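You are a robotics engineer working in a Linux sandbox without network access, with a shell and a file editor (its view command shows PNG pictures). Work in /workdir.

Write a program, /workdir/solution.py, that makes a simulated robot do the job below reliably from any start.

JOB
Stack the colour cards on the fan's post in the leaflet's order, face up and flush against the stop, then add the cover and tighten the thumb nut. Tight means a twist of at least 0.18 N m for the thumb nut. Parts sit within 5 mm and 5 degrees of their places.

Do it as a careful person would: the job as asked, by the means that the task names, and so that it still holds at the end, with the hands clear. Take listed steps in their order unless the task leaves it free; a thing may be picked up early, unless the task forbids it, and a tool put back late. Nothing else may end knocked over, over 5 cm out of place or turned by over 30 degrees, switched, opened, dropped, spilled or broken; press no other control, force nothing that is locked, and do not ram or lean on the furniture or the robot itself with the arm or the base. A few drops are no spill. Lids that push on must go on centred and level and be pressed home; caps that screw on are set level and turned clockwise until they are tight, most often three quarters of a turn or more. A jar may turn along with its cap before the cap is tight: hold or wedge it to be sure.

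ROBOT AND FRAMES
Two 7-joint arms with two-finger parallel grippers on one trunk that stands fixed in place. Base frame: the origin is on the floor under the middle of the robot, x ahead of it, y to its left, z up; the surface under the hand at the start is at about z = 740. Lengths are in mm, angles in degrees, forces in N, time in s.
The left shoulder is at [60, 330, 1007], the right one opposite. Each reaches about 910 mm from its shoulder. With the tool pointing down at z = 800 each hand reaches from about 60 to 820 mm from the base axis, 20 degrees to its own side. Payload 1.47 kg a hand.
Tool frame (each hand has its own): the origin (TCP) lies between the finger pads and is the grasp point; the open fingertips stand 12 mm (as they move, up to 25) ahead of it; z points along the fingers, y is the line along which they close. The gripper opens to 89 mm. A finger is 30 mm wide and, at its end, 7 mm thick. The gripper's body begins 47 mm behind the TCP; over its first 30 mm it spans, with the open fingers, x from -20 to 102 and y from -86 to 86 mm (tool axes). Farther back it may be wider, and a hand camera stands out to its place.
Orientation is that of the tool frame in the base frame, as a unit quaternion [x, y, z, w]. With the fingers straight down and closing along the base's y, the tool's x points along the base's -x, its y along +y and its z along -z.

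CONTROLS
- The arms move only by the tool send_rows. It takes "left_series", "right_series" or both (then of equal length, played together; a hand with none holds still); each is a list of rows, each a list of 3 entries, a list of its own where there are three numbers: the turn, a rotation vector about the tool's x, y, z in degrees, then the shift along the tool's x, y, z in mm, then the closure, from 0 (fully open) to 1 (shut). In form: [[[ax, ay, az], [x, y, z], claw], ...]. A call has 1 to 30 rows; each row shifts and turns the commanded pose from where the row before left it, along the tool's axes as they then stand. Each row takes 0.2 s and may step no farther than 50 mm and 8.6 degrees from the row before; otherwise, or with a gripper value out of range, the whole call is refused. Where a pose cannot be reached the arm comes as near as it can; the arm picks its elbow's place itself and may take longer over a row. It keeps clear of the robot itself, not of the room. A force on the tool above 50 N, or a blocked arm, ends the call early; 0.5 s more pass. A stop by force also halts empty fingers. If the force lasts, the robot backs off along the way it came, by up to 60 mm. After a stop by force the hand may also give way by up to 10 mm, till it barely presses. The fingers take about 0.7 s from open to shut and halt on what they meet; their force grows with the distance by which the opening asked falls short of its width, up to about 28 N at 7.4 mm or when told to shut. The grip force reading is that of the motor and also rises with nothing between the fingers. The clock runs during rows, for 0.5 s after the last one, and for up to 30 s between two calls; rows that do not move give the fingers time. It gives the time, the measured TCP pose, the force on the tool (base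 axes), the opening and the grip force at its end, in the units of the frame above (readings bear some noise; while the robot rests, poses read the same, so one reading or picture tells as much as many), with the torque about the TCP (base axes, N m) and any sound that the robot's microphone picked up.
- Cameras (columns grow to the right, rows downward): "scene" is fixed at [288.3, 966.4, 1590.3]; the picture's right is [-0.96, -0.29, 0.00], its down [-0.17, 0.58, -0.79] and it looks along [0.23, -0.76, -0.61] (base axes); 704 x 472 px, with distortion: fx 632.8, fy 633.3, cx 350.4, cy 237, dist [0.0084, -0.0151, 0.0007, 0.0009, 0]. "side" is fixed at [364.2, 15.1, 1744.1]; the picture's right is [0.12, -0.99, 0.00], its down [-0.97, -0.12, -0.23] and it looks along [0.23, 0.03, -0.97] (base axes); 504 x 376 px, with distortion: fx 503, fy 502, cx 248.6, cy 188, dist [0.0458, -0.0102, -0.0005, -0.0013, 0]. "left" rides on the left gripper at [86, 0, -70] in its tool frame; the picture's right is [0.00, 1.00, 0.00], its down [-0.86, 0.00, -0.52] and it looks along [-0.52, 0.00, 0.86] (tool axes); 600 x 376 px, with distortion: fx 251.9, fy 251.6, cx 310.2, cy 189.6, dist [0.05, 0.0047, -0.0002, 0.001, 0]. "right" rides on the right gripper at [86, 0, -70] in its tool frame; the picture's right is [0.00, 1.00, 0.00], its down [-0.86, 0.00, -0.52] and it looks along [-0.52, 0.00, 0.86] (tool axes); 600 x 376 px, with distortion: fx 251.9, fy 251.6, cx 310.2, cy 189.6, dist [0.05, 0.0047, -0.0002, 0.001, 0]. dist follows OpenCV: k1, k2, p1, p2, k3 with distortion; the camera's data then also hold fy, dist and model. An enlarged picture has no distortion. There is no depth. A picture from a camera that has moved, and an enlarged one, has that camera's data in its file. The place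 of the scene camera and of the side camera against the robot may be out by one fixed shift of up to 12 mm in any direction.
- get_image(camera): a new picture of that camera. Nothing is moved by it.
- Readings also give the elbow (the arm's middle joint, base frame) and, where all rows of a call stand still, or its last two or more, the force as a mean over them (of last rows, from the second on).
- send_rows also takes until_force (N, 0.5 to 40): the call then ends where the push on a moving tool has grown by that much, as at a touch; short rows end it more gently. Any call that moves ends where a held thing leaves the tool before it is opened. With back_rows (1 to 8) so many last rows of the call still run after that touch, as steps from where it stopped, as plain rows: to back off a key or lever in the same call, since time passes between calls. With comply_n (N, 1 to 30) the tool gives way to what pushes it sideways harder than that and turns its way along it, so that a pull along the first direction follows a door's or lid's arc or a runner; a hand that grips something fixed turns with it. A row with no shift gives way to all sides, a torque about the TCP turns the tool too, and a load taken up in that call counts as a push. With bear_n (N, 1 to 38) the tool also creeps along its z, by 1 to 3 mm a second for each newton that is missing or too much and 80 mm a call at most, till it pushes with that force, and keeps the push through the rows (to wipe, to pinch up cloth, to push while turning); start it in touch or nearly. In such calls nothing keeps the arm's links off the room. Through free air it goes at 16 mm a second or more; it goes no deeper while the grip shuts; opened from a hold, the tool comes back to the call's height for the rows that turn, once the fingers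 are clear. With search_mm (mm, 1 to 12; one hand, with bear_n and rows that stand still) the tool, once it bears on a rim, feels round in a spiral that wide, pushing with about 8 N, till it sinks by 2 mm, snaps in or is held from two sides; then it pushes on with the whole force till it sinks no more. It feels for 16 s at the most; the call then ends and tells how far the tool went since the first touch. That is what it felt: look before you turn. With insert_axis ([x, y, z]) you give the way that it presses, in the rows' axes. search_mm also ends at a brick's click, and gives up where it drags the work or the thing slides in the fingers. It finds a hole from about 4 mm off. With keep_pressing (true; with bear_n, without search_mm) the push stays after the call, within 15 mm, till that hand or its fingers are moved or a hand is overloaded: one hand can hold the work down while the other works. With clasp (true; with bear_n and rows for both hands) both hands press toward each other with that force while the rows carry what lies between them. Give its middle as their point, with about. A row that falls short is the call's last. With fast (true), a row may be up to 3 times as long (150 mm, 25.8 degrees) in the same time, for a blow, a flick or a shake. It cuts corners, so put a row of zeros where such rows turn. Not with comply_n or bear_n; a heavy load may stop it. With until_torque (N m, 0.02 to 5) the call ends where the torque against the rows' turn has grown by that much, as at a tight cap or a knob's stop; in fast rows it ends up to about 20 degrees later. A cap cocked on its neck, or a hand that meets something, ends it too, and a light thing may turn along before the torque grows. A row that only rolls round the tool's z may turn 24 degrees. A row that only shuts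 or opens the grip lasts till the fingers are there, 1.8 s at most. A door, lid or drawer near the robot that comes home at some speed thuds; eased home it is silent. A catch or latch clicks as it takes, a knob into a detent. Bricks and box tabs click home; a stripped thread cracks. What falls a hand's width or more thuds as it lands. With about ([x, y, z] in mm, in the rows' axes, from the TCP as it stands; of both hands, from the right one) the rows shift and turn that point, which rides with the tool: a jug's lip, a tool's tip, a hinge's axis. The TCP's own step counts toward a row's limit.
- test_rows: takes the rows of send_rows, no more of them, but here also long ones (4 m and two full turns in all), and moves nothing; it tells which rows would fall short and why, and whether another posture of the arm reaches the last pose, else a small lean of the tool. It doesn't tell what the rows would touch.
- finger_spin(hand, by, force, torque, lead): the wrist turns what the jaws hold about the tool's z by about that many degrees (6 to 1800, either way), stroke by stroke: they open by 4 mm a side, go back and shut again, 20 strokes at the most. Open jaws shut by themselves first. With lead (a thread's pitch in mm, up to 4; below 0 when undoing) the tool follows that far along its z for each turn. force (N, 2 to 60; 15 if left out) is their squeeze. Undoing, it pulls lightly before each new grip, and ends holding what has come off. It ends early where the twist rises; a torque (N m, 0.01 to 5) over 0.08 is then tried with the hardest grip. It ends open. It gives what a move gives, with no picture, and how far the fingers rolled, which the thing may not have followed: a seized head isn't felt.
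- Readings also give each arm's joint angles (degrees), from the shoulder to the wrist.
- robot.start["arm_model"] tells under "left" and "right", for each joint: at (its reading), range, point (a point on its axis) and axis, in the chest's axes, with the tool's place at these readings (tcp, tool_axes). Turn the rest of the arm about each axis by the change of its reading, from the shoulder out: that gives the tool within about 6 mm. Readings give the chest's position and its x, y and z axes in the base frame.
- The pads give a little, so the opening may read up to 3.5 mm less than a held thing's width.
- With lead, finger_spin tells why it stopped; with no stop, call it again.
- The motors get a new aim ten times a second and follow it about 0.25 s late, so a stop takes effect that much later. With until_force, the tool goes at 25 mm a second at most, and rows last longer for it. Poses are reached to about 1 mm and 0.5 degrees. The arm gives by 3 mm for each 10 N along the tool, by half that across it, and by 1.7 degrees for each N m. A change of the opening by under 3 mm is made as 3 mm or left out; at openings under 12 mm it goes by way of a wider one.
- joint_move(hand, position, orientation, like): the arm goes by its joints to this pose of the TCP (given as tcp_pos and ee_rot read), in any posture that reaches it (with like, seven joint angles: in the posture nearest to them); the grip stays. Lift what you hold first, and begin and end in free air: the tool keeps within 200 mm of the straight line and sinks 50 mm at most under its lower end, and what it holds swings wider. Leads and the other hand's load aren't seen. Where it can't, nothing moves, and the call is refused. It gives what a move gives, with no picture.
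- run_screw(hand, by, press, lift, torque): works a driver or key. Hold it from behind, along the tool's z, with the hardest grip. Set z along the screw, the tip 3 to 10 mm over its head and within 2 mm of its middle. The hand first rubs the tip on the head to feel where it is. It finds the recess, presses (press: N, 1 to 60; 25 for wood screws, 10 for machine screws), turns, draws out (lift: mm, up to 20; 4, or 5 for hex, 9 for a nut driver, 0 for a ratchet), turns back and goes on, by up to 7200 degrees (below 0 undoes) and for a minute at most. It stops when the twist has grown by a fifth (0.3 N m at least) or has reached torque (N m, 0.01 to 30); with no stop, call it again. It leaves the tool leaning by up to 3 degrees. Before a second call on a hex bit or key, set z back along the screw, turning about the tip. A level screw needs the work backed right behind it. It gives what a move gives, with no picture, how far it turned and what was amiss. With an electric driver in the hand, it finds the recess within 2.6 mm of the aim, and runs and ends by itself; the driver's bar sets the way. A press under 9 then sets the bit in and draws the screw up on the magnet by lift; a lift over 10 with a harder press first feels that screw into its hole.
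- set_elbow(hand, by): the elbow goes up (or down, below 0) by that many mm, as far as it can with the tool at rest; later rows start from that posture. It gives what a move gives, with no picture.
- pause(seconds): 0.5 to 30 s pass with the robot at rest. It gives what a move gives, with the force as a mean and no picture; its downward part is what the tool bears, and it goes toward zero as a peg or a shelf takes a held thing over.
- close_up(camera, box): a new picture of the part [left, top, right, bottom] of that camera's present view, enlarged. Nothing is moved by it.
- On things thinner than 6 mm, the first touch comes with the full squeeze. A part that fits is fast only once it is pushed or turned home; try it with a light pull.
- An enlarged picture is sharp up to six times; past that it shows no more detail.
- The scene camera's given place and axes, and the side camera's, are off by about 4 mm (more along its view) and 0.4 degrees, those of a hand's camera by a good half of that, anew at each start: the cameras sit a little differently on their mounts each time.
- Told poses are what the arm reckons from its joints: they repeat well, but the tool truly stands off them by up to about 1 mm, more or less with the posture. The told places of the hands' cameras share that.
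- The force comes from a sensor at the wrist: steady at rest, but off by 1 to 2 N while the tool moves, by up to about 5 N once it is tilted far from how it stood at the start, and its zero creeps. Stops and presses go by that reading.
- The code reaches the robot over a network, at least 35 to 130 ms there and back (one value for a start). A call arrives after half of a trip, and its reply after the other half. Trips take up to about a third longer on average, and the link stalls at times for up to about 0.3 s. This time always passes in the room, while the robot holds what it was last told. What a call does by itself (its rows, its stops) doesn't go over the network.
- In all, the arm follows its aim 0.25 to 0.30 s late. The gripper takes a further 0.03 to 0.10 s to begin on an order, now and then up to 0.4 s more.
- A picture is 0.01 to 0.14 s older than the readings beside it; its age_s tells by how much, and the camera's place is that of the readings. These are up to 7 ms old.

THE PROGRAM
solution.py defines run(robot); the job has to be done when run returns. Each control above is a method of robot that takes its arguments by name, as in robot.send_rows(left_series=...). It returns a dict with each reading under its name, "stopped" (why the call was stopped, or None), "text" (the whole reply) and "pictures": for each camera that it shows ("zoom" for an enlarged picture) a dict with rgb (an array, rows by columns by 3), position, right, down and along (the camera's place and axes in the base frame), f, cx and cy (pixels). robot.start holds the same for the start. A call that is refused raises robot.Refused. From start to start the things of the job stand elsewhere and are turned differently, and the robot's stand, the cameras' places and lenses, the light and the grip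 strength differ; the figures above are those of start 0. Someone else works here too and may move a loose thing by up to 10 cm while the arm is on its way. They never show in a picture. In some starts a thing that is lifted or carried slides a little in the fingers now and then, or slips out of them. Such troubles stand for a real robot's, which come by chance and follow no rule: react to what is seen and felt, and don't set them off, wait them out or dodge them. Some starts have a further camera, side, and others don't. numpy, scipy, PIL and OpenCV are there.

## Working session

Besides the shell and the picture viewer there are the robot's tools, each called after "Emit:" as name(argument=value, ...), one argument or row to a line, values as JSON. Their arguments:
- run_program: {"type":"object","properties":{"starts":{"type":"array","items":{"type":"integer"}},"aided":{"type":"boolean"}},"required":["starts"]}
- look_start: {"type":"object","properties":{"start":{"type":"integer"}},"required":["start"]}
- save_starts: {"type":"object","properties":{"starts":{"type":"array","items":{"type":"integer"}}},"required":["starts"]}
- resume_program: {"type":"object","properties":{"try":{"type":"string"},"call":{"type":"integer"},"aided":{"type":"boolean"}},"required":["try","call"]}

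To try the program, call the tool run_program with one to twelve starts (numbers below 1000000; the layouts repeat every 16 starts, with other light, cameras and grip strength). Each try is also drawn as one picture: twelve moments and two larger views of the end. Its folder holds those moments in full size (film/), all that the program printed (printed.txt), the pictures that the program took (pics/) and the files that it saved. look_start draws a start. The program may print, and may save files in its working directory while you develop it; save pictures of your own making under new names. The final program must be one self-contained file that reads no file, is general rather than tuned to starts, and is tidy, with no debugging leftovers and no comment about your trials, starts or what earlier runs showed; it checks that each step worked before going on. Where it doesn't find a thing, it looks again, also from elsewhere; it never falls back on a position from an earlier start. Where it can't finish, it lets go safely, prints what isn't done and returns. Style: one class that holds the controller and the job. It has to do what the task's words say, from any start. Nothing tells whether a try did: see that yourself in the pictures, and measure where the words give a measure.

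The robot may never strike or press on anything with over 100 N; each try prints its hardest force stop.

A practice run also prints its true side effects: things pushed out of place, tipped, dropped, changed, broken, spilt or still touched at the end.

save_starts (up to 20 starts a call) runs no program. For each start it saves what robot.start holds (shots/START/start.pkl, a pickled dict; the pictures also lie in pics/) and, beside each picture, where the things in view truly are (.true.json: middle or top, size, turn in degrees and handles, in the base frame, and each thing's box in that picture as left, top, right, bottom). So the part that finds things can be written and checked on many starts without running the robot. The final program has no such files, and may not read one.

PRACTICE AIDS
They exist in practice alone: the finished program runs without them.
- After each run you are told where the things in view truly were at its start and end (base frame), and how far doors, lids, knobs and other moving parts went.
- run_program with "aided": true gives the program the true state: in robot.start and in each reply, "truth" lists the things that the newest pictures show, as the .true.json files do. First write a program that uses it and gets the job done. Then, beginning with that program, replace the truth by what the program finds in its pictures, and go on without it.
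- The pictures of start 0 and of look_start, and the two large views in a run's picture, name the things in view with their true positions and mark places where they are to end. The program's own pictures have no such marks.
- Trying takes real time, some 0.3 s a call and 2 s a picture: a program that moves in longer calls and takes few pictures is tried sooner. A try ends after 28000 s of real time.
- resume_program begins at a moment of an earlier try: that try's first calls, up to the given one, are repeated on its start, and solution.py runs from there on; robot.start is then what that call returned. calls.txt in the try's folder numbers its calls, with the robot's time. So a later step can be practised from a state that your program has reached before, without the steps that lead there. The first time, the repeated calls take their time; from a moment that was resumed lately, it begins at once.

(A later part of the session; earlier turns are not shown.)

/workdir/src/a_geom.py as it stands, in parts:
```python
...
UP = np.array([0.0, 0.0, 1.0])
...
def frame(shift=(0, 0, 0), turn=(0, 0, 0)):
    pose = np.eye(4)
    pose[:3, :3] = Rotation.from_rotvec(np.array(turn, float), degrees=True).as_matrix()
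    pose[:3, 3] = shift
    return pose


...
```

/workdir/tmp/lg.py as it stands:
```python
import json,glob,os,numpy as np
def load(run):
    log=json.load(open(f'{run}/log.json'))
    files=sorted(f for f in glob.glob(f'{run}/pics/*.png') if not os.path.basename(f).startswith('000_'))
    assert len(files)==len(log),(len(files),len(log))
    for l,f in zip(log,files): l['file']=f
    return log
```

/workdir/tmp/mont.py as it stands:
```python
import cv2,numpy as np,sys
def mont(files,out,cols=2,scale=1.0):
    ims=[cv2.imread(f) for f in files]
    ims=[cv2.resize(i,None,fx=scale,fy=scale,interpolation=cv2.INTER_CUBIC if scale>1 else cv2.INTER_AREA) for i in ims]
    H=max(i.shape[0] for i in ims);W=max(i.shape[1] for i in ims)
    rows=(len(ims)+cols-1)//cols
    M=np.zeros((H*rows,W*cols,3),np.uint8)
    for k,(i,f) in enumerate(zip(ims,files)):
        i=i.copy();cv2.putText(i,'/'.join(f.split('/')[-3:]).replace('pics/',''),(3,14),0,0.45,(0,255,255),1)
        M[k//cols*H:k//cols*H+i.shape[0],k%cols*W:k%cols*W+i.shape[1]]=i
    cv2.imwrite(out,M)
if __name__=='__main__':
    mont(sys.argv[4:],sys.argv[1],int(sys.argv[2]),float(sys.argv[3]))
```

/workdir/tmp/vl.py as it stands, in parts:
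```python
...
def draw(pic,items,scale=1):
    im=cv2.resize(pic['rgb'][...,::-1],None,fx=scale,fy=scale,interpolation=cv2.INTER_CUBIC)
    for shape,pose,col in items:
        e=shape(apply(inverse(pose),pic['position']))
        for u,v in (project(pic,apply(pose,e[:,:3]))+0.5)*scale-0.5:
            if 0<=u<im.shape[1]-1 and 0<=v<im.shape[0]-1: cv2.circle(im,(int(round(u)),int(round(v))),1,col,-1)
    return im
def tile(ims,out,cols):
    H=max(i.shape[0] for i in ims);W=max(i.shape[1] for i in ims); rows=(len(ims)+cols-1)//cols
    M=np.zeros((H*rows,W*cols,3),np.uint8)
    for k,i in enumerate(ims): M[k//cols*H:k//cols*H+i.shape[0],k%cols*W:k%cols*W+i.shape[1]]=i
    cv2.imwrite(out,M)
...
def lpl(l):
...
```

Emit:
run_program(
  starts=[0,3,4,5,6,7,9,10,12,13,15,2],
  aided=true,
)

```text
start 0: the program ran to its end; ended at 568 s after 332 calls; force stops 0; side effects: none; picture: runs/013_start0/film.png
truly, at the start (base frame, mm): blue colour card middle [554.0, -205.0, 763.0], turned -90.0 degrees; teal colour card middle [626.0, 245.0, 763.0], turned -90.0 degrees; green colour card middle [698.0, -205.0, 763.0], turned -90.0 degrees; yellow colour card middle [482.0, 245.0, 763.0], turned -90.0 degrees; orange colour card middle [698.0, 245.0, 763.0], turned -90.0 degrees; red colour card middle [626.0, -205.0, 763.0], turned -90.0 degrees; pink colour card middle [554.0, 245.0, 763.0], turned -90.0 degrees; grey colour card middle [482.0, -205.0, 763.0], turned -90.0 degrees; fan cover middle [685.0, 20.0, 763.0], turned -90.0 degrees; thumb nut middle [512.0, 49.0, 759.0], turned -96.0 degrees; fan back middle [580.0, 20.0, 779.0], turned -90.0 degrees; colour fan board middle [590.0, 20.0, 750.0], turned -90.0 degrees
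truly, at the end (base frame, mm): blue colour card middle [580.0, 20.0, 763.0], turned -90.0 degrees; teal colour card middle [580.0, 19.0, 767.0], turned -90.0 degrees; green colour card middle [580.0, 20.0, 771.0], turned -90.0 degrees; yellow colour card middle [580.0, 19.0, 775.0], turned -90.0 degrees; orange colour card middle [580.0, 19.0, 779.0], turned -90.0 degrees; red colour card middle [580.0, 20.0, 783.0], turned -90.0 degrees; pink colour card middle [580.0, 20.0, 787.0], turned -90.0 degrees; grey colour card middle [580.0, 20.0, 791.0], turned -90.0 degrees; fan cover middle [580.0, 19.0, 795.0], turned -90.0 degrees; thumb nut middle [580.0, 80.0, 804.0], turned -129.0 degrees; grey t-shirt middle [552.0, 548.0, 781.0], its own corners (two of the hem, then the upper outer ends) [[684.0, 547.0, 743.0], [537.0, 524.0, 742.0], [649.0, 653.0, 741.0], [637.0, 482.0, 741.0]], the middle of its top edge [423.0, 573.0, 747.0], 13% lying open

start 3: the program ran to its end; ended at 615 s after 361 calls; force stops 0; side effects: none; picture: runs/013_start3/film.png
truly, at the start (base frame, mm): blue colour card middle [504.0, -205.0, 763.0], turned -90.0 degrees; teal colour card middle [576.0, 245.0, 763.0], turned -90.0 degrees; green colour card middle [648.0, -205.0, 763.0], turned -90.0 degrees; yellow colour card middle [432.0, 245.0, 763.0], turned -90.0 degrees; orange colour card middle [648.0, 245.0, 763.0], turned -90.0 degrees; red colour card middle [576.0, -205.0, 763.0], turned -90.0 degrees; pink colour card middle [504.0, 245.0, 763.0], turned -90.0 degrees; grey colour card middle [432.0, -205.0, 763.0], turned -90.0 degrees; fan cover middle [635.0, 20.0, 763.0], turned -90.0 degrees; thumb nut middle [379.0, -25.0, 750.0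], turned -32.0 degrees; fan back middle [530.0, 20.0, 779.0], turned -90.0 degrees; colour fan board middle [540.0, 20.0, 750.0], turned -90.0 degrees
truly, at the end (base frame, mm): blue colour card middle [530.0, 19.0, 763.0], turned -90.0 degrees; teal colour card middle [530.0, 21.0, 767.0], turned -90.0 degrees; green colour card middle [530.0, 21.0, 771.0], turned -89.0 degrees; yellow colour card middle [530.0, 21.0, 775.0], turned -90.0 degrees; orange colour card middle [530.0, 20.0, 779.0], turned -89.0 degrees; red colour card middle [530.0, 20.0, 783.0], turned -90.0 degrees; pink colour card middle [530.0, 21.0, 787.0], turned -89.0 degrees; grey colour card middle [530.0, 21.0, 791.0], turned -90.0 degrees; fan cover middle [530.0, 21.0, 795.0], turned -89.0 degrees; thumb nut middle [530.0, 80.0, 804.0], turned 68.0 degrees; grey t-shirt middle [502.0, 548.0, 781.0], its own corners (two of the hem, then the upper outer ends) [[634.0, 547.0, 743.0], [487.0, 524.0, 742.0], [599.0, 653.0, 741.0], [587.0, 482.0, 741.0]], the middle of its top edge [373.0, 573.0, 747.0], 13% lying open; fan back middle [530.0, 20.0, 779.0], turned -90.0 degrees; colour fan board middle [540.0, 20.0, 750.0], turned -90.0 degrees

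start 4: the program ran to its end; ended at 559 s after 334 calls; force stops 0; side effects: none; picture: runs/013_start4/film.png
truly, at the start (base frame, mm): blue colour card middle [604.0, -205.0, 763.0], turned -90.0 degrees; teal colour card middle [676.0, 245.0, 763.0], turned -90.0 degrees; green colour card middle [748.0, -205.0, 763.0], turned -90.0 degrees; yellow colour card middle [532.0, 245.0, 763.0], turned -90.0 degrees; orange colour card middle [748.0, 245.0, 763.0], turned -90.0 degrees; red colour card middle [676.0, -205.0, 763.0], turned -90.0 degrees; pink colour card middle [604.0, 245.0, 763.0], turned -90.0 degrees; grey colour card middle [532.0, -205.0, 763.0], turned -90.0 degrees; fan cover middle [735.0, 20.0, 763.0], turned -90.0 degrees; thumb nut middle [564.0, -77.0, 759.0], turned 54.0 degrees; fan back middle [630.0, 20.0, 779.0], turned -90.0 degrees; colour fan board middle [640.0, 20.0, 750.0], turned -90.0 degrees; grey t-shirt middle [602.0, 548.0, 781.0], its own corners (two of the hem, then the upper outer ends) [[734.0, 547.0, 743.0], [587.0, 524.0, 742.0], [699.0, 653.0, 741.0], [687.0, 482.0, 741.0]], the middle of its top edge [473.0, 573.0, 747.0], 13% lying open
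truly, at the end (base frame, mm): blue colour card middle [630.0, 21.0, 763.0], turned -90.0 degrees; teal colour card middle [630.0, 21.0, 767.0], turned -90.0 degrees; green colour card middle [630.0, 21.0, 771.0], turned -90.0 degrees; yellow colour card middle [630.0, 21.0, 775.0], turned -90.0 degrees; orange colour card middle [630.0, 21.0, 779.0], turned -90.0 degrees; red colour card middle [630.0, 21.0, 783.0], turned -90.0 degrees; pink colour card middle [630.0, 21.0, 787.0], turned -90.0 degrees; grey colour card middle [630.0, 21.0, 791.0], turned -90.0 degrees; fan cover middle [630.0, 21.0, 795.0], turned -90.0 degrees; thumb nut middle [630.0, 81.0, 804.0], turned 55.0 degrees; grey t-shirt middle [602.0, 548.0, 781.0], its own corners (two of the hem, then the upper outer ends) [[734.0, 547.0, 743.0], [587.0, 524.0, 742.0], [699.0, 653.0, 741.0], [687.0, 482.0, 741.0]], the middle of its top edge [473.0, 573.0, 747.0], 13% lying open

start 5: the program ran to its end; ended at 546 s after 327 calls; force stops 0; side effects: none; picture: runs/013_start5/film.png
truly, at the start (base frame, mm): blue colour card middle [604.0, -105.0, 763.0], turned -90.0 degrees; teal colour card middle [676.0, 345.0, 763.0], turned -90.0 degrees; green colour card middle [748.0, -105.0, 763.0], turned -90.0 degrees; yellow colour card middle [532.0, 345.0, 763.0], turned -90.0 degrees; orange colour card middle [748.0, 345.0, 763.0], turned -90.0 degrees; red colour card middle [676.0, -105.0, 763.0], turned -90.0 degrees; pink colour card middle [604.0, 345.0, 763.0], turned -90.0 degrees; grey colour card middle [532.0, -105.0, 763.0], turned -90.0 degrees; fan cover middle [735.0, 120.0, 763.0], turned -90.0 degrees; thumb nut middle [496.0, 60.0, 759.0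], turned 10.0 degrees; fan back middle [630.0, 120.0, 779.0], turned -90.0 degrees; colour fan board middle [640.0, 120.0, 750.0], turned -90.0 degrees
truly, at the end (base frame, mm): blue colour card middle [630.0, 120.0, 763.0], turned -90.0 degrees; teal colour card middle [630.0, 120.0, 767.0], turned -90.0 degrees; green colour card middle [630.0, 120.0, 771.0], turned -90.0 degrees; yellow colour card middle [630.0, 120.0, 775.0], turned -90.0 degrees; orange colour card middle [630.0, 121.0, 779.0], turned -90.0 degrees; red colour card middle [630.0, 121.0, 783.0], turned -90.0 degrees; pink colour card middle [630.0, 120.0, 787.0], turned -90.0 degrees; grey colour card middle [630.0, 121.0, 791.0], turned -90.0 degrees; fan cover middle [630.0, 121.0, 795.0], turned -90.0 degrees; thumb nut middle [630.0, 180.0, 804.0], turned -22.0 degrees; grey t-shirt middle [603.0, 648.0, 781.0], its own corners (two of the hem, then the upper outer ends) [[734.0, 647.0, 743.0], [587.0, 624.0, 742.0], [700.0, 752.0, 741.0], [688.0, 581.0, 741.0]], the middle of its top edge [473.0, 673.0, 747.0], 13% lying open

start 6: the program ran to its end; ended at 565 s after 341 calls; force stops 0; side effects: none; picture: runs/013_start6/film.png
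truly, at the start (base frame, mm): blue colour card middle [454.0, -155.0, 763.0], turned -90.0 degrees; teal colour card middle [526.0, 295.0, 763.0], turned -90.0 degrees; green colour card middle [598.0, -155.0, 763.0], turned -90.0 degrees; yellow colour card middle [382.0, 295.0, 763.0], turned -90.0 degrees; orange colour card middle [598.0, 295.0, 763.0], turned -90.0 degrees; red colour card middle [526.0, -155.0, 763.0], turned -90.0 degrees; pink colour card middle [454.0, 295.0, 763.0], turned -90.0 degrees; grey colour card middle [382.0, -155.0, 763.0], turned -90.0 degrees; fan cover middle [585.0, 70.0, 763.0], turned -90.0 degrees; thumb nut middle [348.0, 13.0, 759.0], turned -142.0 degrees; fan back middle [480.0, 70.0, 779.0], turned -90.0 degrees; colour fan board middle [490.0, 70.0, 750.0], turned -90.0 degrees; leaflet middle [774.0, -19.0, 873.0], turned -85.0 degrees
truly, at the end (base frame, mm): blue colour card middle [481.0, 69.0, 763.0], turned -89.0 degrees; teal colour card middle [481.0, 69.0, 767.0], turned -89.0 degrees; green colour card middle [481.0, 69.0, 771.0], turned -89.0 degrees; yellow colour card middle [481.0, 69.0, 775.0], turned -89.0 degrees; orange colour card middle [481.0, 69.0, 779.0], turned -89.0 degrees; red colour card middle [481.0, 70.0, 783.0], turned -89.0 degrees; pink colour card middle [481.0, 69.0, 787.0], turned -89.0 degrees; grey colour card middle [481.0, 70.0, 791.0], turned -89.0 degrees; fan cover middle [481.0, 70.0, 795.0], turned -89.0 degrees; thumb nut middle [480.0, 130.0, 804.0], turned -167.0 degrees; grey t-shirt middle [453.0, 598.0, 781.0], its own corners (two of the hem, then the upper outer ends) [[584.0, 597.0, 743.0], [437.0, 574.0, 742.0], [550.0, 702.0, 741.0], [538.0, 531.0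, 741.0]], the middle of its top edge [323.0, 623.0, 747.0], 13% lying open; fan back middle [480.0, 70.0, 779.0], turned -90.0 degrees; colour fan board middle [490.0, 70.0, 750.0], turned -90.0 degrees

start 7: the program ran to its end; ended at 564 s after 341 calls; force stops 0; side effects: none; picture: runs/013_start7/film.png
truly, at the start (base frame, mm): blue colour card middle [604.0, -255.0, 763.0], turned -90.0 degrees; teal colour card middle [676.0, 195.0, 763.0], turned -90.0 degrees; green colour card middle [748.0, -255.0, 763.0], turned -90.0 degrees; yellow colour card middle [532.0, 195.0, 763.0], turned -90.0 degrees; orange colour card middle [748.0, 195.0, 763.0], turned -90.0 degrees; red colour card middle [676.0, -255.0, 763.0], turned -90.0 degrees; pink colour card middle [604.0, 195.0, 763.0], turned -90.0 degrees; grey colour card middle [532.0, -255.0, 763.0], turned -90.0 degrees; fan cover middle [735.0, -30.0, 763.0], turned -90.0 degrees; thumb nut middle [506.0, -59.0, 759.0], turned 166.0 degrees; fan back middle [630.0, -30.0, 779.0], turned -90.0 degrees; colour fan board middle [640.0, -30.0, 750.0], turned -90.0 degrees; grey t-shirt middle [602.0, 498.0, 781.0], its own corners (two of the hem, then the upper outer ends) [[734.0, 497.0, 743.0], [587.0, 474.0, 742.0], [699.0, 603.0, 741.0], [687.0, 432.0, 741.0]], the middle of its top edge [473.0, 523.0, 747.0], 13% lying open
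truly, at the end (base frame, mm): blue colour card middle [630.0, -31.0, 763.0], turned -90.0 degrees; teal colour card middle [630.0, -30.0, 767.0], turned -90.0 degrees; green colour card middle [630.0, -30.0, 771.0], turned -90.0 degrees; yellow colour card middle [630.0, -30.0, 775.0], turned -90.0 degrees; orange colour card middle [631.0, -30.0, 779.0], turned -90.0 degrees; red colour card middle [630.0, -30.0, 783.0], turned -90.0 degrees; pink colour card middle [631.0, -30.0, 787.0], turned -90.0 degrees; grey colour card middle [630.0, -30.0, 791.0], turned -90.0 degrees; fan cover middle [630.0, -30.0, 795.0], turned -90.0 degrees; thumb nut middle [630.0, 30.0, 804.0], turned 119.0 degrees; grey t-shirt middle [602.0, 498.0, 781.0], its own corners (two of the hem, then the upper outer ends) [[734.0, 497.0, 743.0], [587.0, 474.0, 742.0], [699.0, 603.0, 741.0], [687.0, 432.0, 741.0]], the middle of its top edge [473.0, 523.0, 747.0], 13% lying open

start 9: the program ran to its end; ended at 613 s after 368 calls; force stops 0; side effects: none; picture: runs/013_start9/film.png
truly, at the start (base frame, mm): blue colour card middle [554.0, -205.0, 763.0], turned -90.0 degrees; teal colour card middle [626.0, 245.0, 763.0], turned -90.0 degrees; green colour card middle [698.0, -205.0, 763.0], turned -90.0 degrees; yellow colour card middle [482.0, 245.0, 763.0], turned -90.0 degrees; orange colour card middle [698.0, 245.0, 763.0], turned -90.0 degrees; red colour card middle [626.0, -205.0, 763.0], turned -90.0 degrees; pink colour card middle [554.0, 245.0, 763.0], turned -90.0 degrees; grey colour card middle [482.0, -205.0, 763.0], turned -90.0 degrees; fan cover middle [685.0, 20.0, 763.0], turned -90.0 degrees; thumb nut middle [455.0, 39.0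, 759.0], turned 159.0 degrees; fan back middle [580.0, 20.0, 779.0], turned -90.0 degrees; colour fan board middle [590.0, 20.0, 750.0], turned -90.0 degrees
truly, at the end (base frame, mm): blue colour card middle [581.0, 19.0, 763.0], turned -89.0 degrees; teal colour card middle [581.0, 19.0, 767.0], turned -89.0 degrees; green colour card middle [581.0, 19.0, 771.0], turned -89.0 degrees; yellow colour card middle [581.0, 19.0, 775.0], turned -89.0 degrees; orange colour card middle [581.0, 19.0, 779.0], turned -89.0 degrees; red colour card middle [581.0, 19.0, 783.0], turned -89.0 degrees; pink colour card middle [581.0, 19.0, 787.0], turned -89.0 degrees; grey colour card middle [581.0, 19.0, 791.0], turned -88.0 degrees; fan cover middle [581.0, 19.0, 795.0], turned -88.0 degrees; thumb nut middle [580.0, 80.0, 804.0], turned 118.0 degrees; grey t-shirt middle [552.0, 548.0, 781.0], its own corners (two of the hem, then the upper outer ends) [[684.0, 547.0, 743.0], [537.0, 524.0, 742.0], [649.0, 653.0, 741.0], [637.0, 482.0, 741.0]], the middle of its top edge [423.0, 573.0, 747.0], 13% lying open

start 10: the program ran to its end; ended at 551 s after 338 calls; force stops 0; side effects: none; picture: runs/013_start10/film.png
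truly, at the start (base frame, mm): blue colour card middle [504.0, -305.0, 763.0], turned -90.0 degrees; teal colour card middle [576.0, 145.0, 763.0], turned -90.0 degrees; green colour card middle [648.0, -305.0, 763.0], turned -90.0 degrees; yellow colour card middle [432.0, 145.0, 763.0], turned -90.0 degrees; orange colour card middle [648.0, 145.0, 763.0], turned -90.0 degrees; red colour card middle [576.0, -305.0, 763.0], turned -90.0 degrees; pink colour card middle [504.0, 145.0, 763.0], turned -90.0 degrees; grey colour card middle [432.0, -305.0, 763.0], turned -90.0 degrees; fan cover middle [635.0, -80.0, 763.0], turned -90.0 degrees; thumb nut middle [425.0, -124.0, 759.0], turned 19.0 degrees; fan back middle [530.0, -80.0, 779.0], turned -90.0 degrees; colour fan board middle [540.0, -80.0, 750.0], turned -90.0 degrees; grey t-shirt middle [502.0, 448.0, 781.0], its own corners (two of the hem, then the upper outer ends) [[634.0, 447.0, 743.0], [487.0, 424.0, 742.0], [599.0, 553.0, 741.0], [588.0, 382.0, 741.0]], the middle of its top edge [373.0, 473.0, 747.0], 13% lying open
truly, at the end (base frame, mm): blue colour card middle [531.0, -81.0, 763.0], turned -90.0 degrees; teal colour card middle [530.0, -81.0, 767.0], turned -90.0 degrees; green colour card middle [530.0, -81.0, 771.0], turned -90.0 degrees; yellow colour card middle [530.0, -80.0, 775.0], turned -90.0 degrees; orange colour card middle [530.0, -81.0, 779.0], turned -90.0 degrees; red colour card middle [530.0, -80.0, 783.0], turned -90.0 degrees; pink colour card middle [531.0, -80.0, 787.0], turned -90.0 degrees; grey colour card middle [531.0, -80.0, 791.0], turned -90.0 degrees; fan cover middle [530.0, -80.0, 795.0], turned -90.0 degrees; thumb nut middle [530.0, -20.0, 804.0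], turned -9.0 degrees; grey t-shirt middle [502.0, 448.0, 781.0], its own corners (two of the hem, then the upper outer ends) [[634.0, 447.0, 743.0], [487.0, 424.0, 742.0], [599.0, 553.0, 741.0], [588.0, 382.0, 741.0]], the middle of its top edge [373.0, 473.0, 747.0], 13% lying open; fan back middle [530.0, -80.0, 779.0], turned -90.0 degrees; colour fan board middle [540.0, -80.0, 750.0], turned -90.0 degrees

start 12: the program ran to its end; ended at 156 s after 75 calls; force stops 0; side effects: none; picture: runs/013_start12/film.png
truly, at the start (base frame, mm): blue colour card middle [504.0, -205.0, 763.0], turned -90.0 degrees; teal colour card middle [576.0, 245.0, 763.0], turned -90.0 degrees; green colour card middle [648.0, -205.0, 763.0], turned -90.0 degrees; yellow colour card middle [432.0, 245.0, 763.0], turned -90.0 degrees; orange colour card middle [648.0, 245.0, 763.0], turned -90.0 degrees; red colour card middle [576.0, -205.0, 763.0], turned -90.0 degrees; pink colour card middle [504.0, 245.0, 763.0], turned -90.0 degrees; grey colour card middle [432.0, -205.0, 763.0], turned -90.0 degrees; fan cover middle [635.0, 20.0, 763.0], turned -90.0 degrees; thumb nut middle [393.0, -20.0, 759.0], turned 127.0 degrees; fan back middle [530.0, 20.0, 779.0], turned -90.0 degrees; colour fan board middle [540.0, 20.0, 750.0], turned -90.0 degrees; leaflet middle [814.0, -41.0, 873.0], turned -91.0 degrees; grey t-shirt middle [503.0, 548.0, 781.0], its own corners (two of the hem, then the upper outer ends) [[634.0, 547.0, 743.0], [487.0, 524.0, 742.0], [600.0, 652.0, 741.0], [588.0, 481.0, 741.0]], the middle of its top edge [373.0, 573.0, 747.0], 13% lying open
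truly, at the end (base frame, mm): blue colour card middle [504.0, -205.0, 763.0], turned -90.0 degrees; teal colour card middle [576.0, 245.0, 763.0], turned -90.0 degrees; green colour card middle [648.0, -205.0, 763.0], turned -90.0 degrees; yellow colour card middle [432.0, 245.0, 763.0], turned -90.0 degrees; orange colour card middle [648.0, 245.0, 763.0], turned -90.0 degrees; red colour card middle [576.0, -205.0, 763.0], turned -90.0 degrees; pink colour card middle [504.0, 245.0, 763.0], turned -90.0 degrees; grey colour card middle [432.0, -205.0, 763.0], turned -90.0 degrees; fan cover middle [635.0, 20.0, 763.0], turned -90.0 degrees; thumb nut middle [393.0, -20.0, 759.0], turned 127.0 degrees; grey t-shirt middle [503.0, 548.0, 781.0], its own corners (two of the hem, then the upper outer ends) [[634.0, 547.0, 743.0], [487.0, 524.0, 742.0], [600.0, 652.0, 741.0], [588.0, 481.0, 741.0]], the middle of its top edge [373.0, 573.0, 747.0], 13% lying open; fan back middle [530.0, 20.0, 779.0], turned -90.0 degrees; colour fan board middle [540.0, 20.0, 750.0], turned -90.0 degrees
Stopped with 0 of 9 cards on the post: the right hand's camera could not be matched to its fingers.
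Not done: read the leaflet and find the parts; stack the cards and the cover; bring the stack flush against the stop; tighten the thumb nut.

start 13: the program ran to its end; ended at 619 s after 369 calls; force stops 0; side effects: none; picture: runs/013_start13/film.png
truly, at the start (base frame, mm): blue colour card middle [554.0, -205.0, 763.0], turned -90.0 degrees; teal colour card middle [626.0, 245.0, 763.0], turned -90.0 degrees; green colour card middle [698.0, -205.0, 763.0], turned -90.0 degrees; yellow colour card middle [482.0, 245.0, 763.0], turned -90.0 degrees; orange colour card middle [698.0, 245.0, 763.0], turned -90.0 degrees; red colour card middle [626.0, -205.0, 763.0], turned -90.0 degrees; pink colour card middle [554.0, 245.0, 763.0], turned -90.0 degrees; grey colour card middle [482.0, -205.0, 763.0], turned -90.0 degrees; fan cover middle [685.0, 20.0, 763.0], turned -90.0 degrees; thumb nut middle [504.0, -94.0, 759.0], turned 92.0 degrees; fan back middle [580.0, 20.0, 779.0], turned -90.0 degrees; colour fan board middle [590.0, 20.0, 750.0], turned -90.0 degrees; grey t-shirt middle [553.0, 548.0, 781.0], its own corners (two of the hem, then the upper outer ends) [[684.0, 547.0, 743.0], [537.0, 524.0, 742.0], [650.0, 652.0, 741.0], [638.0, 481.0, 741.0]], the middle of its top edge [423.0, 573.0, 747.0], 13% lying open
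truly, at the end (base frame, mm): blue colour card middle [580.0, 19.0, 763.0], turned -90.0 degrees; teal colour card middle [581.0, 20.0, 767.0], turned -90.0 degrees; green colour card middle [581.0, 19.0, 771.0], turned -90.0 degrees; yellow colour card middle [581.0, 19.0, 775.0], turned -90.0 degrees; orange colour card middle [580.0, 19.0, 779.0], turned -90.0 degrees; red colour card middle [580.0, 19.0, 783.0], turned -90.0 degrees; pink colour card middle [581.0, 19.0, 787.0], turned -90.0 degrees; grey colour card middle [581.0, 19.0, 791.0], turned -90.0 degrees; fan cover middle [581.0, 20.0, 795.0], turned -90.0 degrees; thumb nut middle [580.0, 80.0, 804.0], turned 53.0 degrees; grey t-shirt middle [553.0, 548.0, 781.0], its own corners (two of the hem, then the upper outer ends) [[684.0, 547.0, 743.0], [537.0, 524.0, 742.0], [650.0, 652.0, 741.0], [638.0, 481.0, 741.0]], the middle of its top edge [423.0, 573.0, 747.0], 13% lying open; fan back middle [580.0, 20.0, 779.0], turned -90.0 degrees

start 15: the program ran to its end; ended at 531 s after 321 calls; force stops 0; side effects: none; picture: runs/013_start15/film.png
truly, at the start (base frame, mm): blue colour card middle [604.0, -155.0, 763.0], turned -90.0 degrees; teal colour card middle [676.0, 295.0, 763.0], turned -90.0 degrees; green colour card middle [748.0, -155.0, 763.0], turned -90.0 degrees; yellow colour card middle [532.0, 295.0, 763.0], turned -90.0 degrees; orange colour card middle [748.0, 295.0, 763.0], turned -90.0 degrees; red colour card middle [676.0, -155.0, 763.0], turned -90.0 degrees; pink colour card middle [604.0, 295.0, 763.0], turned -90.0 degrees; grey colour card middle [532.0, -155.0, 763.0], turned -90.0 degrees; fan cover middle [735.0, 70.0, 763.0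], turned -90.0 degrees; thumb nut middle [524.0, 14.0, 759.0], turned -102.0 degrees; fan back middle [630.0, 70.0, 779.0], turned -90.0 degrees; colour fan board middle [640.0, 70.0, 750.0], turned -90.0 degrees; grey t-shirt middle [602.0, 598.0, 781.0], its own corners (two of the hem, then the upper outer ends) [[734.0, 597.0, 743.0], [587.0, 574.0, 742.0], [699.0, 703.0, 741.0], [687.0, 532.0, 741.0]], the middle of its top edge [473.0, 623.0, 747.0], 13% lying open
truly, at the end (base frame, mm): blue colour card middle [630.0, 70.0, 763.0], turned -89.0 degrees; teal colour card middle [629.0, 70.0, 767.0], turned -89.0 degrees; green colour card middle [630.0, 70.0, 771.0], turned -89.0 degrees; yellow colour card middle [630.0, 70.0, 775.0], turned -89.0 degrees; orange colour card middle [630.0, 70.0, 779.0], turned -89.0 degrees; red colour card middle [630.0, 70.0, 783.0], turned -89.0 degrees; pink colour card middle [630.0, 70.0, 787.0], turned -90.0 degrees; grey colour card middle [630.0, 70.0, 791.0], turned -90.0 degrees; fan cover middle [630.0, 70.0, 795.0], turned -90.0 degrees; thumb nut middle [630.0, 130.0, 804.0], turned -134.0 degrees; grey t-shirt middle [602.0, 598.0, 781.0], its own corners (two of the hem, then the upper outer ends) [[734.0, 597.0, 743.0], [587.0, 574.0, 742.0], [699.0, 703.0, 741.0], [687.0, 532.0, 741.0]], the middle of its top edge [473.0, 623.0, 747.0], 13% lying open

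start 2: the program ran to its end; ended at 240 s after 170 calls; force stops 0; side effects: none; picture: runs/013_start2/film.png
truly, at the start (base frame, mm): blue colour card middle [604.0, -155.0, 763.0], turned -90.0 degrees; teal colour card middle [676.0, 295.0, 763.0], turned -90.0 degrees; green colour card middle [748.0, -155.0, 763.0], turned -90.0 degrees; yellow colour card middle [532.0, 295.0, 763.0], turned -90.0 degrees; orange colour card middle [748.0, 295.0, 763.0], turned -90.0 degrees; red colour card middle [676.0, -155.0, 763.0], turned -90.0 degrees; pink colour card middle [604.0, 295.0, 763.0], turned -90.0 degrees; grey colour card middle [532.0, -155.0, 763.0], turned -90.0 degrees; fan cover middle [735.0, 70.0, 763.0], turned -90.0 degrees; thumb nut middle [499.0, 86.0, 759.0], turned 139.0 degrees; fan back middle [630.0, 70.0, 779.0], turned -90.0 degrees; colour fan board middle [640.0, 70.0, 750.0], turned -90.0 degrees
truly, at the end (base frame, mm): blue colour card middle [546.0, 49.0, 754.0], turned -91.0 degrees; teal colour card middle [676.0, 295.0, 763.0], turned -90.0 degrees; green colour card middle [748.0, -155.0, 763.0], turned -90.0 degrees; yellow colour card middle [532.0, 295.0, 763.0], turned -90.0 degrees; orange colour card middle [748.0, 295.0, 763.0], turned -90.0 degrees; red colour card middle [676.0, -155.0, 763.0], turned -90.0 degrees; pink colour card middle [604.0, 295.0, 763.0], turned -90.0 degrees; grey colour card middle [532.0, -155.0, 763.0], turned -90.0 degrees; fan cover middle [735.0, 70.0, 763.0], turned -90.0 degrees; thumb nut middle [495.0, 87.0, 759.0], turned 130.0 degrees; grey t-shirt middle [603.0, 598.0, 781.0], its own corners (two of the hem, then the upper outer ends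) [[734.0, 597.0, 743.0], [587.0, 574.0, 742.0], [700.0, 702.0, 741.0], [688.0, 531.0, 741.0]], the middle of its top edge [473.0, 623.0, 747.0], 13% lying open
Stopped with 0 of 9 cards on the post: a card's hole would not go onto the post.
Not done: stack the cards and the cover; bring the stack flush against the stop; tighten the thumb nut.
```

```bash
cd /workdir && cut -c1-200 runs/013_start12/out.txt | sed -n '/calibrate \[right/,$p'; echo ------; cut -c1-230 runs/013_start2/out.txt | sed -n '/^stack_cards/,$p' | head -120
```

```text
 calibrate [right] t=101
  #15 right
  .fit_card -> fit<435.9 -142.2 758.5 h90.0 t1.4> s0.62 [0.99 0.02 1.   0.08] v1.00
  #16 right
  .fit_card -> fit<429.5 -140.2 756.1 h89.7 t4.0> s0.92 [1.   1.   1.   0.71] v1.00
  #17 right
  .fit_card -> fit<428.3 -146.2 757.0 h89.9 t0.1> s0.99 [1. 1. 1. 1.] v1.00
  #18 right
  .fit_card -> fit<508.0 -142.3 755.4 h89.9 t0.2> s0.96 [0.97 1.   1.   1.  ] v1.00
  #19 right
  .fit_card -> fit<506.0 -143.6 762.8 h90.0 t3.9> s0.90 [0.96 1.   0.82 0.71] v1.00
  #20 right
  .fit_card -> fit<500.3 -146.2 756.0 h89.9 t0.1> s0.98 [1. 1. 1. 1.] v1.00
  #21 right
  .fit_card -> fit<579.7 -144.2 758.4 h90.1 t1.7> s0.72 [0.99 0.21 0.85 0.5 ] v1.00
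  #22 right
  .fit_card -> fit<577.5 -142.6 762.0 h90.5 t4.3> s0.92 [0.97 0.79 1.   0.96] v1.00
  #23 right
  .fit_card -> fit<572.0 -145.9 755.7 h89.9 t0.1> s0.96 [0.99 1.   1.   0.96] v1.00
  #24 right
  .fit_card -> fit<435.4 307.0 756.2 h90.0 t0.1> s0.89 [1. 1. 0. 1.] v1.00
  #25 right
  .fit_card -> fit<429.8 309.5 755.8 h89.5 t3.5> s0.95 [1.   1.   1.   0.88] v1.00
  #26 right
  .fit_card -> fit<427.7 304.2 756.6 h89.9 t0.5> s0.98 [1. 1. 1. 1.] v1.00
END t=156 calls=75 cpu=16
------
stack_cards [] t=126
 add_card [card<602.2 -97.1 763.6 h90.4 t0.0>] t=126
  choose_grip[card<602.2 -97.1 763.6 h90.4 t0.0> []] -> [right 52 <-52.0 0.0 15.7 h0.0 t180.0>]
   #17 right
   .fit_card -> fit<603.2 -95.1 762.8 h90.2 t0.2> s1.00 [1. 1. 1. 1.] v1.00
  sight_card[right card<603.2 -95.1 762.8 h90.2 t0.2>] -> True TRUE blue [604.0, -155.0, 763.0] y-90.0 t0
   #18 right
   .fit_card -> fit<603.5 -95.3 762.9 h90.2 t0.2> s1.00 [1. 1. 1. 1.] v1.00
  sight_card[right card<603.5 -95.3 762.9 h90.2 t0.2>] -> True TRUE blue [604.0, -155.0, 763.0] y-90.0 t0
  take_card[right card<603.5 -95.3 762.9 h90.2 t0.2> <-52.0 0.0 15.7 h0.0 t180.0>] -> <52.6 -0.4 16.0 h0.1 t180.0>
  thread [right <52.6 -0.4 16.0 h0.1 t180.0>] t=141
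    #19 right
    .best_fit -> fit<598.4 130.1 827.0 h90.9 t0.2> s0.95 [1. 1. 1. 1.] v0.85
   card_in_hand[right <52.6 -0.4 16.0 h0.1 t180.0>] -> <52.8 -0.3 16.3 h0.1 t179.9>
    #20 right zoom
    .best_fit -> fit<630.7 128.8 757.4 h89.1 t0.0> s0.90 [0.88 0.95 0.   0.  ] v1.00
   sight_post[right] -> True fan<630.7 128.8 757.3 h89.1 t0.0> TRUE back [630.0, 70.0, 779.0] y-90.0 t0
    #21 right
    .best_fit -> fit<630.7 128.7 810.1 h90.4 t0.3> s0.94 [0.98 1.   1.   1.  ] v0.85
   card_in_hand[right <52.8 -0.3 16.3 h0.1 t179.9>] -> <52.6 -0.5 16.0 h0.0 t179.9>
  thread -> True
   #22 right
   .fit_card -> fit<629.4 129.5 762.4 h91.3 t0.1> s0.93 [1.   1.   1.   0.67] v1.00
  sight_card[right card<629.4 129.5 762.4 h91.3 t0.1>] -> True TRUE blue [631.0, 70.0, 763.0] y-89.0 t0
  choose_grip[card<629.4 129.5 762.4 h91.3 t0.1> [52]] -> [left 40 <-40.0 0.0 15.7 h0.0 t180.0>]
   #23 left
   .fit_card -> fit<630.0 130.3 762.7 h91.2 t0.1> s0.94 [1.   1.   1.   0.69] v1.00
  sight_card[left card<630.0 130.3 762.7 h91.2 t0.1>] -> True TRUE blue [631.0, 70.0, 763.0] y-89.0 t0
   #24 left
   .fit_card -> fit<630.1 130.5 762.9 h91.2 t0.1> s0.94 [1.   1.   1.   0.68] v1.00
  sight_card[left card<630.1 130.5 762.9 h91.2 t0.1>] -> True TRUE blue [631.0, 70.0, 763.0] y-89.0 t0
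   ! 167.9 left at <631.5 89.9 784.6 h91.3 t179.7> aim <630.9 90.5 778.5 h91.2 t179.9> op 48.0 F [-0.1, 0.0, 0.7] stopped in row 6 (left hand): the force on the tool changed by as much as was asked; the commanded pose now li [] J 
  take_card[left card<630.1 130.5 762.9 h91.2 t0.1> <-40.0 0.0 15.7 h0.0 t180.0>] -> <40.6 -0.5 22.7 h0.1 t179.8>
  thread [left <40.6 -0.5 22.7 h0.1 t179.8>] t=170
    #25 left
    .best_fit -> fit<599.0 128.8 826.5 h90.5 t0.0> s0.94 [0.98 1.   1.   1.  ] v0.87
   card_in_hand[left <40.6 -0.5 22.7 h0.1 t179.8>] -> <40.3 0.1 23.7 h0.2 t179.8>
    #26 left zoom
    .best_fit -> fit<631.7 128.9 757.4 h89.1 t0.0> s0.91 [0.89 0.95 0.   0.  ] v1.00
   sight_post[left] -> True fan<631.7 128.9 757.3 h89.1 t0.0> TRUE back [630.0, 70.0, 779.0] y-90.0 t0
    #27 left
    .best_fit -> fit<630.9 128.5 810.2 h90.3 t0.1> s0.95 [0.96 1.   1.   1.  ] v0.90
   card_in_hand[left <40.3 0.1 23.7 h0.2 t179.8>] -> <40.1 -0.5 23.0 h0.3 t180.0>
   ! 181.7 left at <633.2 88.4 830.7 h91.0 t179.4> aim <632.8 88.8 821.4 h90.9 t180.0> op 40.0 F [0.0, 0.3, 0.2] stopped in row 5 (left hand): the force on the tool changed by as much as was asked; the commanded pose now li [] J 
    #28 left
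    .best_fit -> fit<600.0 129.0 827.7 h90.7 t0.2> s0.94 [0.95 1.   1.   1.  ] v0.90
   card_in_hand[left <40.1 -0.5 23.0 h0.3 t180.0>] -> <39.5 -0.6 23.0 h0.3 t179.8>
    #29 left zoom
    .best_fit -> fit<631.5 128.7 757.4 h89.1 t0.0> s0.89 [0.87 0.94 0.   0.  ] v1.00
   sight_post[left] -> True fan<631.5 128.7 757.3 h89.1 t0.0> TRUE back [630.0, 70.0, 779.0] y-90.0 t0
    #30 left
    .best_fit -> fit<631.5 128.9 810.2 h90.6 t0.4> s0.94 [0.95 1.   1.   1.  ] v0.91
   card_in_hand[left <39.5 -0.6 23.0 h0.3 t179.8>] -> <40.0 -0.4 23.1 h0.4 t179.8>
   ! 189.8 left at <632.7 88.7 830.5 h91.0 t179.6> aim <632.7 88.8 821.6 h91.0 t179.8> op 40.0 F [-0.5, 0.5, 0.1] stopped in row 6 (left hand): the force on the tool changed by as much as was asked; the commanded pose now li [] J 
    #31 left
    .best_fit -> fit<600.3 129.3 828.1 h90.9 t0.1> s0.95 [0.98 1.   1.   1.  ] v0.87
   card_in_hand[left <40.0 -0.4 23.1 h0.4 t179.8>] -> <39.8 -0.2 23.4 h0.2 t179.7>
    #32 left zoom
    .best_fit -> fit<631.7 128.6 757.4 h89.1 t0.0> s0.88 [0.85 0.94 0.   0.  ] v1.00
   sight_post[left] -> True fan<631.7 128.6 757.3 h89.1 t0.0> TRUE back [630.0, 70.0, 779.0] y-90.0 t0
    #33 left
    .best_fit -> fit<631.1 128.4 811.2 h90.7 t0.2> s0.94 [0.93 1.   1.   1.  ] v0.92
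   card_in_hand[left <39.8 -0.2 23.4 h0.2 t179.7>] -> <39.8 -0.8 23.8 h0.2 t179.7>
   ! 197.1 left at <633.3 89.2 830.9 h91.1 t179.8> aim <633.2 88.9 822.2 h90.9 t179.7> op 40.0 F [-0.4, 0.4, 0.8] stopped in row 5 (left hand): the force on the tool changed by as much as was asked; the commanded pose now li [] J 
    #34 left
    .best_fit -> fit<601.2 129.0 827.8 h90.5 t0.4> s0.96 [1. 1. 1. 1.] v0.89
   card_in_hand[left <39.8 -0.8 23.8 h0.2 t179.7>] -> <39.6 -0.6 23.4 h0.2 t179.7>
    #35 left zoom
    .best_fit -> fit<631.4 128.6 757.4 h89.1 t0.0> s0.87 [0.83 0.95 0.   0.  ] v1.00
   sight_post[left] -> True fan<631.4 128.6 757.3 h89.1 t0.0> TRUE back [630.0, 70.0, 779.0] y-90.0 t0
    #36 left
    .best_fit -> fit<632.2 128.5 809.9 h90.3 t0.1> s0.95 [0.96 1.   1.   1.  ] v0.90
   card_in_hand[left <39.6 -0.6 23.4 h0.2 t179.7>] -> <39.8 -0.4 23.2 h0.3 t179.8>
   ! 207.4 left at <633.0 88.8 830.7 h91.1 t179.7> aim <632.5 88.9 821.6 h90.9 t179.8> op 40.0 F [0.3, 0.1, 0.6] stopped in row 5 (left hand): the force on the tool changed by as much as was asked; the commanded pose now li [] J 
    #37 left
    .best_fit -> fit<600.1 129.5 828.6 h90.5 t0.3> s0.94 [0.98 1.   1.   1.  ] v0.86
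   card_in_hand[left <39.8 -0.4 23.2 h0.3 t179.8>] -> <39.3 -0.4 22.6 h0.1 t179.7>
    #38 left zoom
    .best_fit -> fit<631.5 128.2 757.4 h89.1 t0.0> s0.84 [0.81 0.89 0.   0.  ] v1.00
   sight_post[left] -> True fan<631.5 128.2 757.3 h89.1 t0.0> TRUE back [630.0, 70.0, 779.0] y-90.0 t0
    #39 left
    .best_fit -> fit<631.3 129.1 810.4 h90.4 t0.2> s0.95 [0.98 1.   1.   1.  ] v0.88
   card_in_hand[left <39.3 -0.4 22.6 h0.1 t179.7>] -> <40.0 -0.4 22.9 h0.2 t179.7>
   ! 219.7 left at <632.3 88.4 830.4 h90.6 t179.5> aim <632.5 88.3 821.3 h90.9 t179.7> op 40.0 F [0.1, 1.0, 0.4] stopped in row 5 (left hand): the force on the tool changed by as much as was asked; the commanded pose now li [] J 
    #40 left
    .best_fit -> fit<600.4 129.3 827.2 h91.1 t0.3> s0.94 [0.96 1.   1.   1.  ] v0.87
   card_in_hand[left <40.0 -0.4 22.9 h0.2 t179.7>] -> <39.6 -0.2 22.7 h0.1 t179.7>
    #41 left zoom
    .best_fit -> fit<631.7 128.4 757.4 h89.1 t0.0> s0.88 [0.85 0.93 0.   0.  ] v1.00
   sight_post[left] -> True fan<631.7 128.4 757.3 h89.1 t0.0> TRUE back [630.0, 70.0, 779.0] y-90.0 t0
    #42 left
    .best_fit -> fit<631.9 128.8 810.6 h90.5 t0.2> s0.94 [0.96 1.   1.   1.  ] v0.87
   card_in_hand[left <39.6 -0.2 22.7 h0.1 t179.7>] -> <40.0 -0.3 22.9 h0.2 t179.7>
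   ! 227.6 left at <633.0 89.2 830.6 h90.8 t179.6> aim <632.6 88.5 821.3 h90.8 t179.7> op 40.0 F [-0.3, 0.5, 0.5] stopped in row 5 (left hand): the force on the tool changed by as much as was asked; the commanded pose now li [] J 
! 233.5 left at <546.3 69.6 776.8 h89.1 t179.7> aim <545.8 69.7 769.3 h89.1 t180.0> op 40.0 F [0.6, 0.4, 0.9] stopped in row 8 (left hand): the force on the tool changed by as much as was asked; the commanded pose now li [] J 
END t=240 calls=170 cpu=20
```

```bash
cd /workdir && grep -H "measure_fan" runs/013_*/out.txt | sed 's/runs.013_//; s/out.txt//; s/measure_fan.*-> //' ; cat > tmp/t14.py <<'EOF'
from vl import *
ims=[]
L=load('runs/013_start2'); i=[i for i,l in enumerate(L) if l['tag']=='measure_fan'][-1]; p=lpl(L[i])
im=draw(p,[(fan_edges,frame((630,130,761),UP*90),(0,255,0))],2.6); ims.append(im[:760,450:1150])
ims.append(draw(p,[],2.6)[:760,450:1150])
L=load('runs/013_start12')
for i in (15,16):
    p=lpl(L[i]); ims.append(draw(p,[(card_edges,frame((432,-145,763),UP*90),(0,255,0))],2)[:500,250:950])
tile(ims,'tmp/a.png',2)
EOF
python3 tmp/t14.py; sed -n '/find_cards \[/,/calibrate \[right/p' runs/013_start12/out.txt | cut -c1-250 | grep -v fit_card
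```

```text
start0/:  True fan<581.4 80.6 764.3 h90.2 t0.0> TRUE back [580.0, 20.0, 779.0] y-90.0 t0
start0/: True fan<580.8 79.9 760.4 h90.1 t0.0> TRUE back [580.0, 20.0, 779.0] y-90.0 t0
start10/:  True fan<529.9 -18.3 758.2 h90.4 t0.0> TRUE back [530.0, -80.0, 779.0] y-90.0 t0
start10/: True fan<530.4 -18.9 759.6 h89.8 t0.0> TRUE back [530.0, -80.0, 779.0] y-90.0 t0
start12/:  True fan<527.9 82.7 765.6 h89.7 t0.0> TRUE back [530.0, 20.0, 779.0] y-90.0 t0
start13/:  True fan<578.5 82.0 761.9 h90.5 t0.0> TRUE back [580.0, 20.0, 779.0] y-90.0 t0
start13/: True fan<580.5 80.5 758.6 h90.5 t0.0> TRUE back [580.0, 20.0, 779.0] y-90.0 t0
start15/:  True fan<628.1 128.0 758.4 h89.8 t0.0> TRUE back [630.0, 70.0, 779.0] y-90.0 t0
start15/: True fan<630.3 129.4 758.8 h89.4 t0.0> TRUE back [630.0, 70.0, 779.0] y-90.0 t0
start2/:  True fan<629.0 134.8 766.3 h90.3 t0.0> TRUE back [630.0, 70.0, 779.0] y-90.0 t0
start2/: True fan<630.6 129.3 757.3 h89.1 t0.0> TRUE back [630.0, 70.0, 779.0] y-90.0 t0
start3/:  True fan<528.6 80.3 765.3 h89.9 t0.0> TRUE back [530.0, 20.0, 779.0] y-90.0 t0
start3/: True fan<529.9 80.8 759.7 h89.9 t0.0> TRUE back [530.0, 20.0, 779.0] y-90.0 t0
start4/:  True fan<628.2 81.4 760.0 h89.9 t0.0> TRUE back [630.0, 20.0, 779.0] y-90.0 t0
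start4/: True fan<629.7 80.1 757.9 h90.3 t0.0> TRUE back [630.0, 20.0, 779.0] y-90.0 t0
start5/:  True fan<630.1 180.0 758.9 h89.8 t0.0> TRUE back [630.0, 120.0, 779.0] y-90.0 t0
start5/: True fan<629.1 178.9 759.2 h89.7 t0.0> TRUE back [630.0, 120.0, 779.0] y-90.0 t0
start6/:  True fan<481.1 131.7 760.8 h90.2 t0.0> TRUE back [480.0, 70.0, 779.0] y-90.0 t0
start6/: True fan<480.5 129.3 761.2 h90.0 t0.0> TRUE back [480.0, 70.0, 779.0] y-90.0 t0
start7/:  True fan<630.8 32.5 763.8 h90.1 t0.0> TRUE back [630.0, -30.0, 779.0] y-90.0 t0
start7/: True fan<630.4 31.2 760.0 h90.3 t0.0> TRUE back [630.0, -30.0, 779.0] y-90.0 t0
start9/:  True fan<578.5 79.6 761.0 h89.6 t0.0> TRUE back [580.0, 20.0, 779.0] y-90.0 t0
start9/: True fan<579.0 78.3 760.0 h89.6 t0.0> TRUE back [580.0, 20.0, 779.0] y-90.0 t0
 find_cards [[[-0.02 -0.09  0.08] [-0.13 -0.07  0.1 ] [-0.09  0.09  0.1 ] [0.05 0.23 0.15] [0.18 0.22 0.12] [0.26 0.16 0.09] [0.09 0.04 0.18] [-0.    0.    0.14] [0.   0.02 0.18]]] t=40
  #6 right
  .cards_in -> [<640.9 -145.0 762.3 h89.3 t2.7> <428.2 -145.5 756.1 h89.9 t0.1> <571.8 -145.7 755.2 h90.0 t0.1> <499.9 -145.6 756.1 h90.0 t0.1> <740.3 -111.8 770.0 h89.2 t0.1>]
  #7 left
  .cards_in -> [<573.0 -142.4 769.0 h89.9 t0.0> <500.7 -143.2 768.4 h89.8 t0.0> <645.5 -142.9 768.5 h89.7 t0.1> <632.3 82.7 770.5 h89.9 t0.0> <428.7 -143.1 767.8 h90.2 t0.1>]
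  #8 left
  .cards_in -> [<429.2 308.3 768.2 h90.0 t0.0> <646.2 308.4 768.8 h90.1 t0.0> <574.1 308.5 769.4 h89.8 t0.0> <632.9 83.5 768.8 h89.8 t0.1> <502.1 308.8 770.0 h89.8 t0.0>]
  .pair_up -> [[3 7 0 5 6 2 8 1 4] 0.00889]
 find_cards -> None (501,-143) (574,308) (645,-143) (429,308) (646,308) (573,-142) (502,309) (429,-143) (633,84)
 calibrate [left] t=66
  #9 left
  #10 left
  #11 left
  #12 left
  #13 left
  #14 left
   ! 96.6 left at <505.3 252.7 790.3 h90.0 t180.0> aim <504.7 252.8 786.8 h90.0 t180.0> op 19.5 F [-0.4, 0.7, 0.6] stopped in row 14 (left hand): the force on the tool changed by as much as was asked; the commanded pose now l [] J 
   ! 99.1 left at <504.6 252.5 790.2 h90.0 t180.0> aim <504.7 252.8 786.8 h90.0 t180.0> op 19.5 F [-0.4, 0.4, 0.5] stopped in row 6 (left hand): the force on the tool changed by as much as was asked; the commanded pose now li [] J 
  feel[left [504.68 252.79 772.02]] -> 764.9
 calibrate -> None mount [-3.02  3.1   7.17]
 calibrate [right] t=101
```

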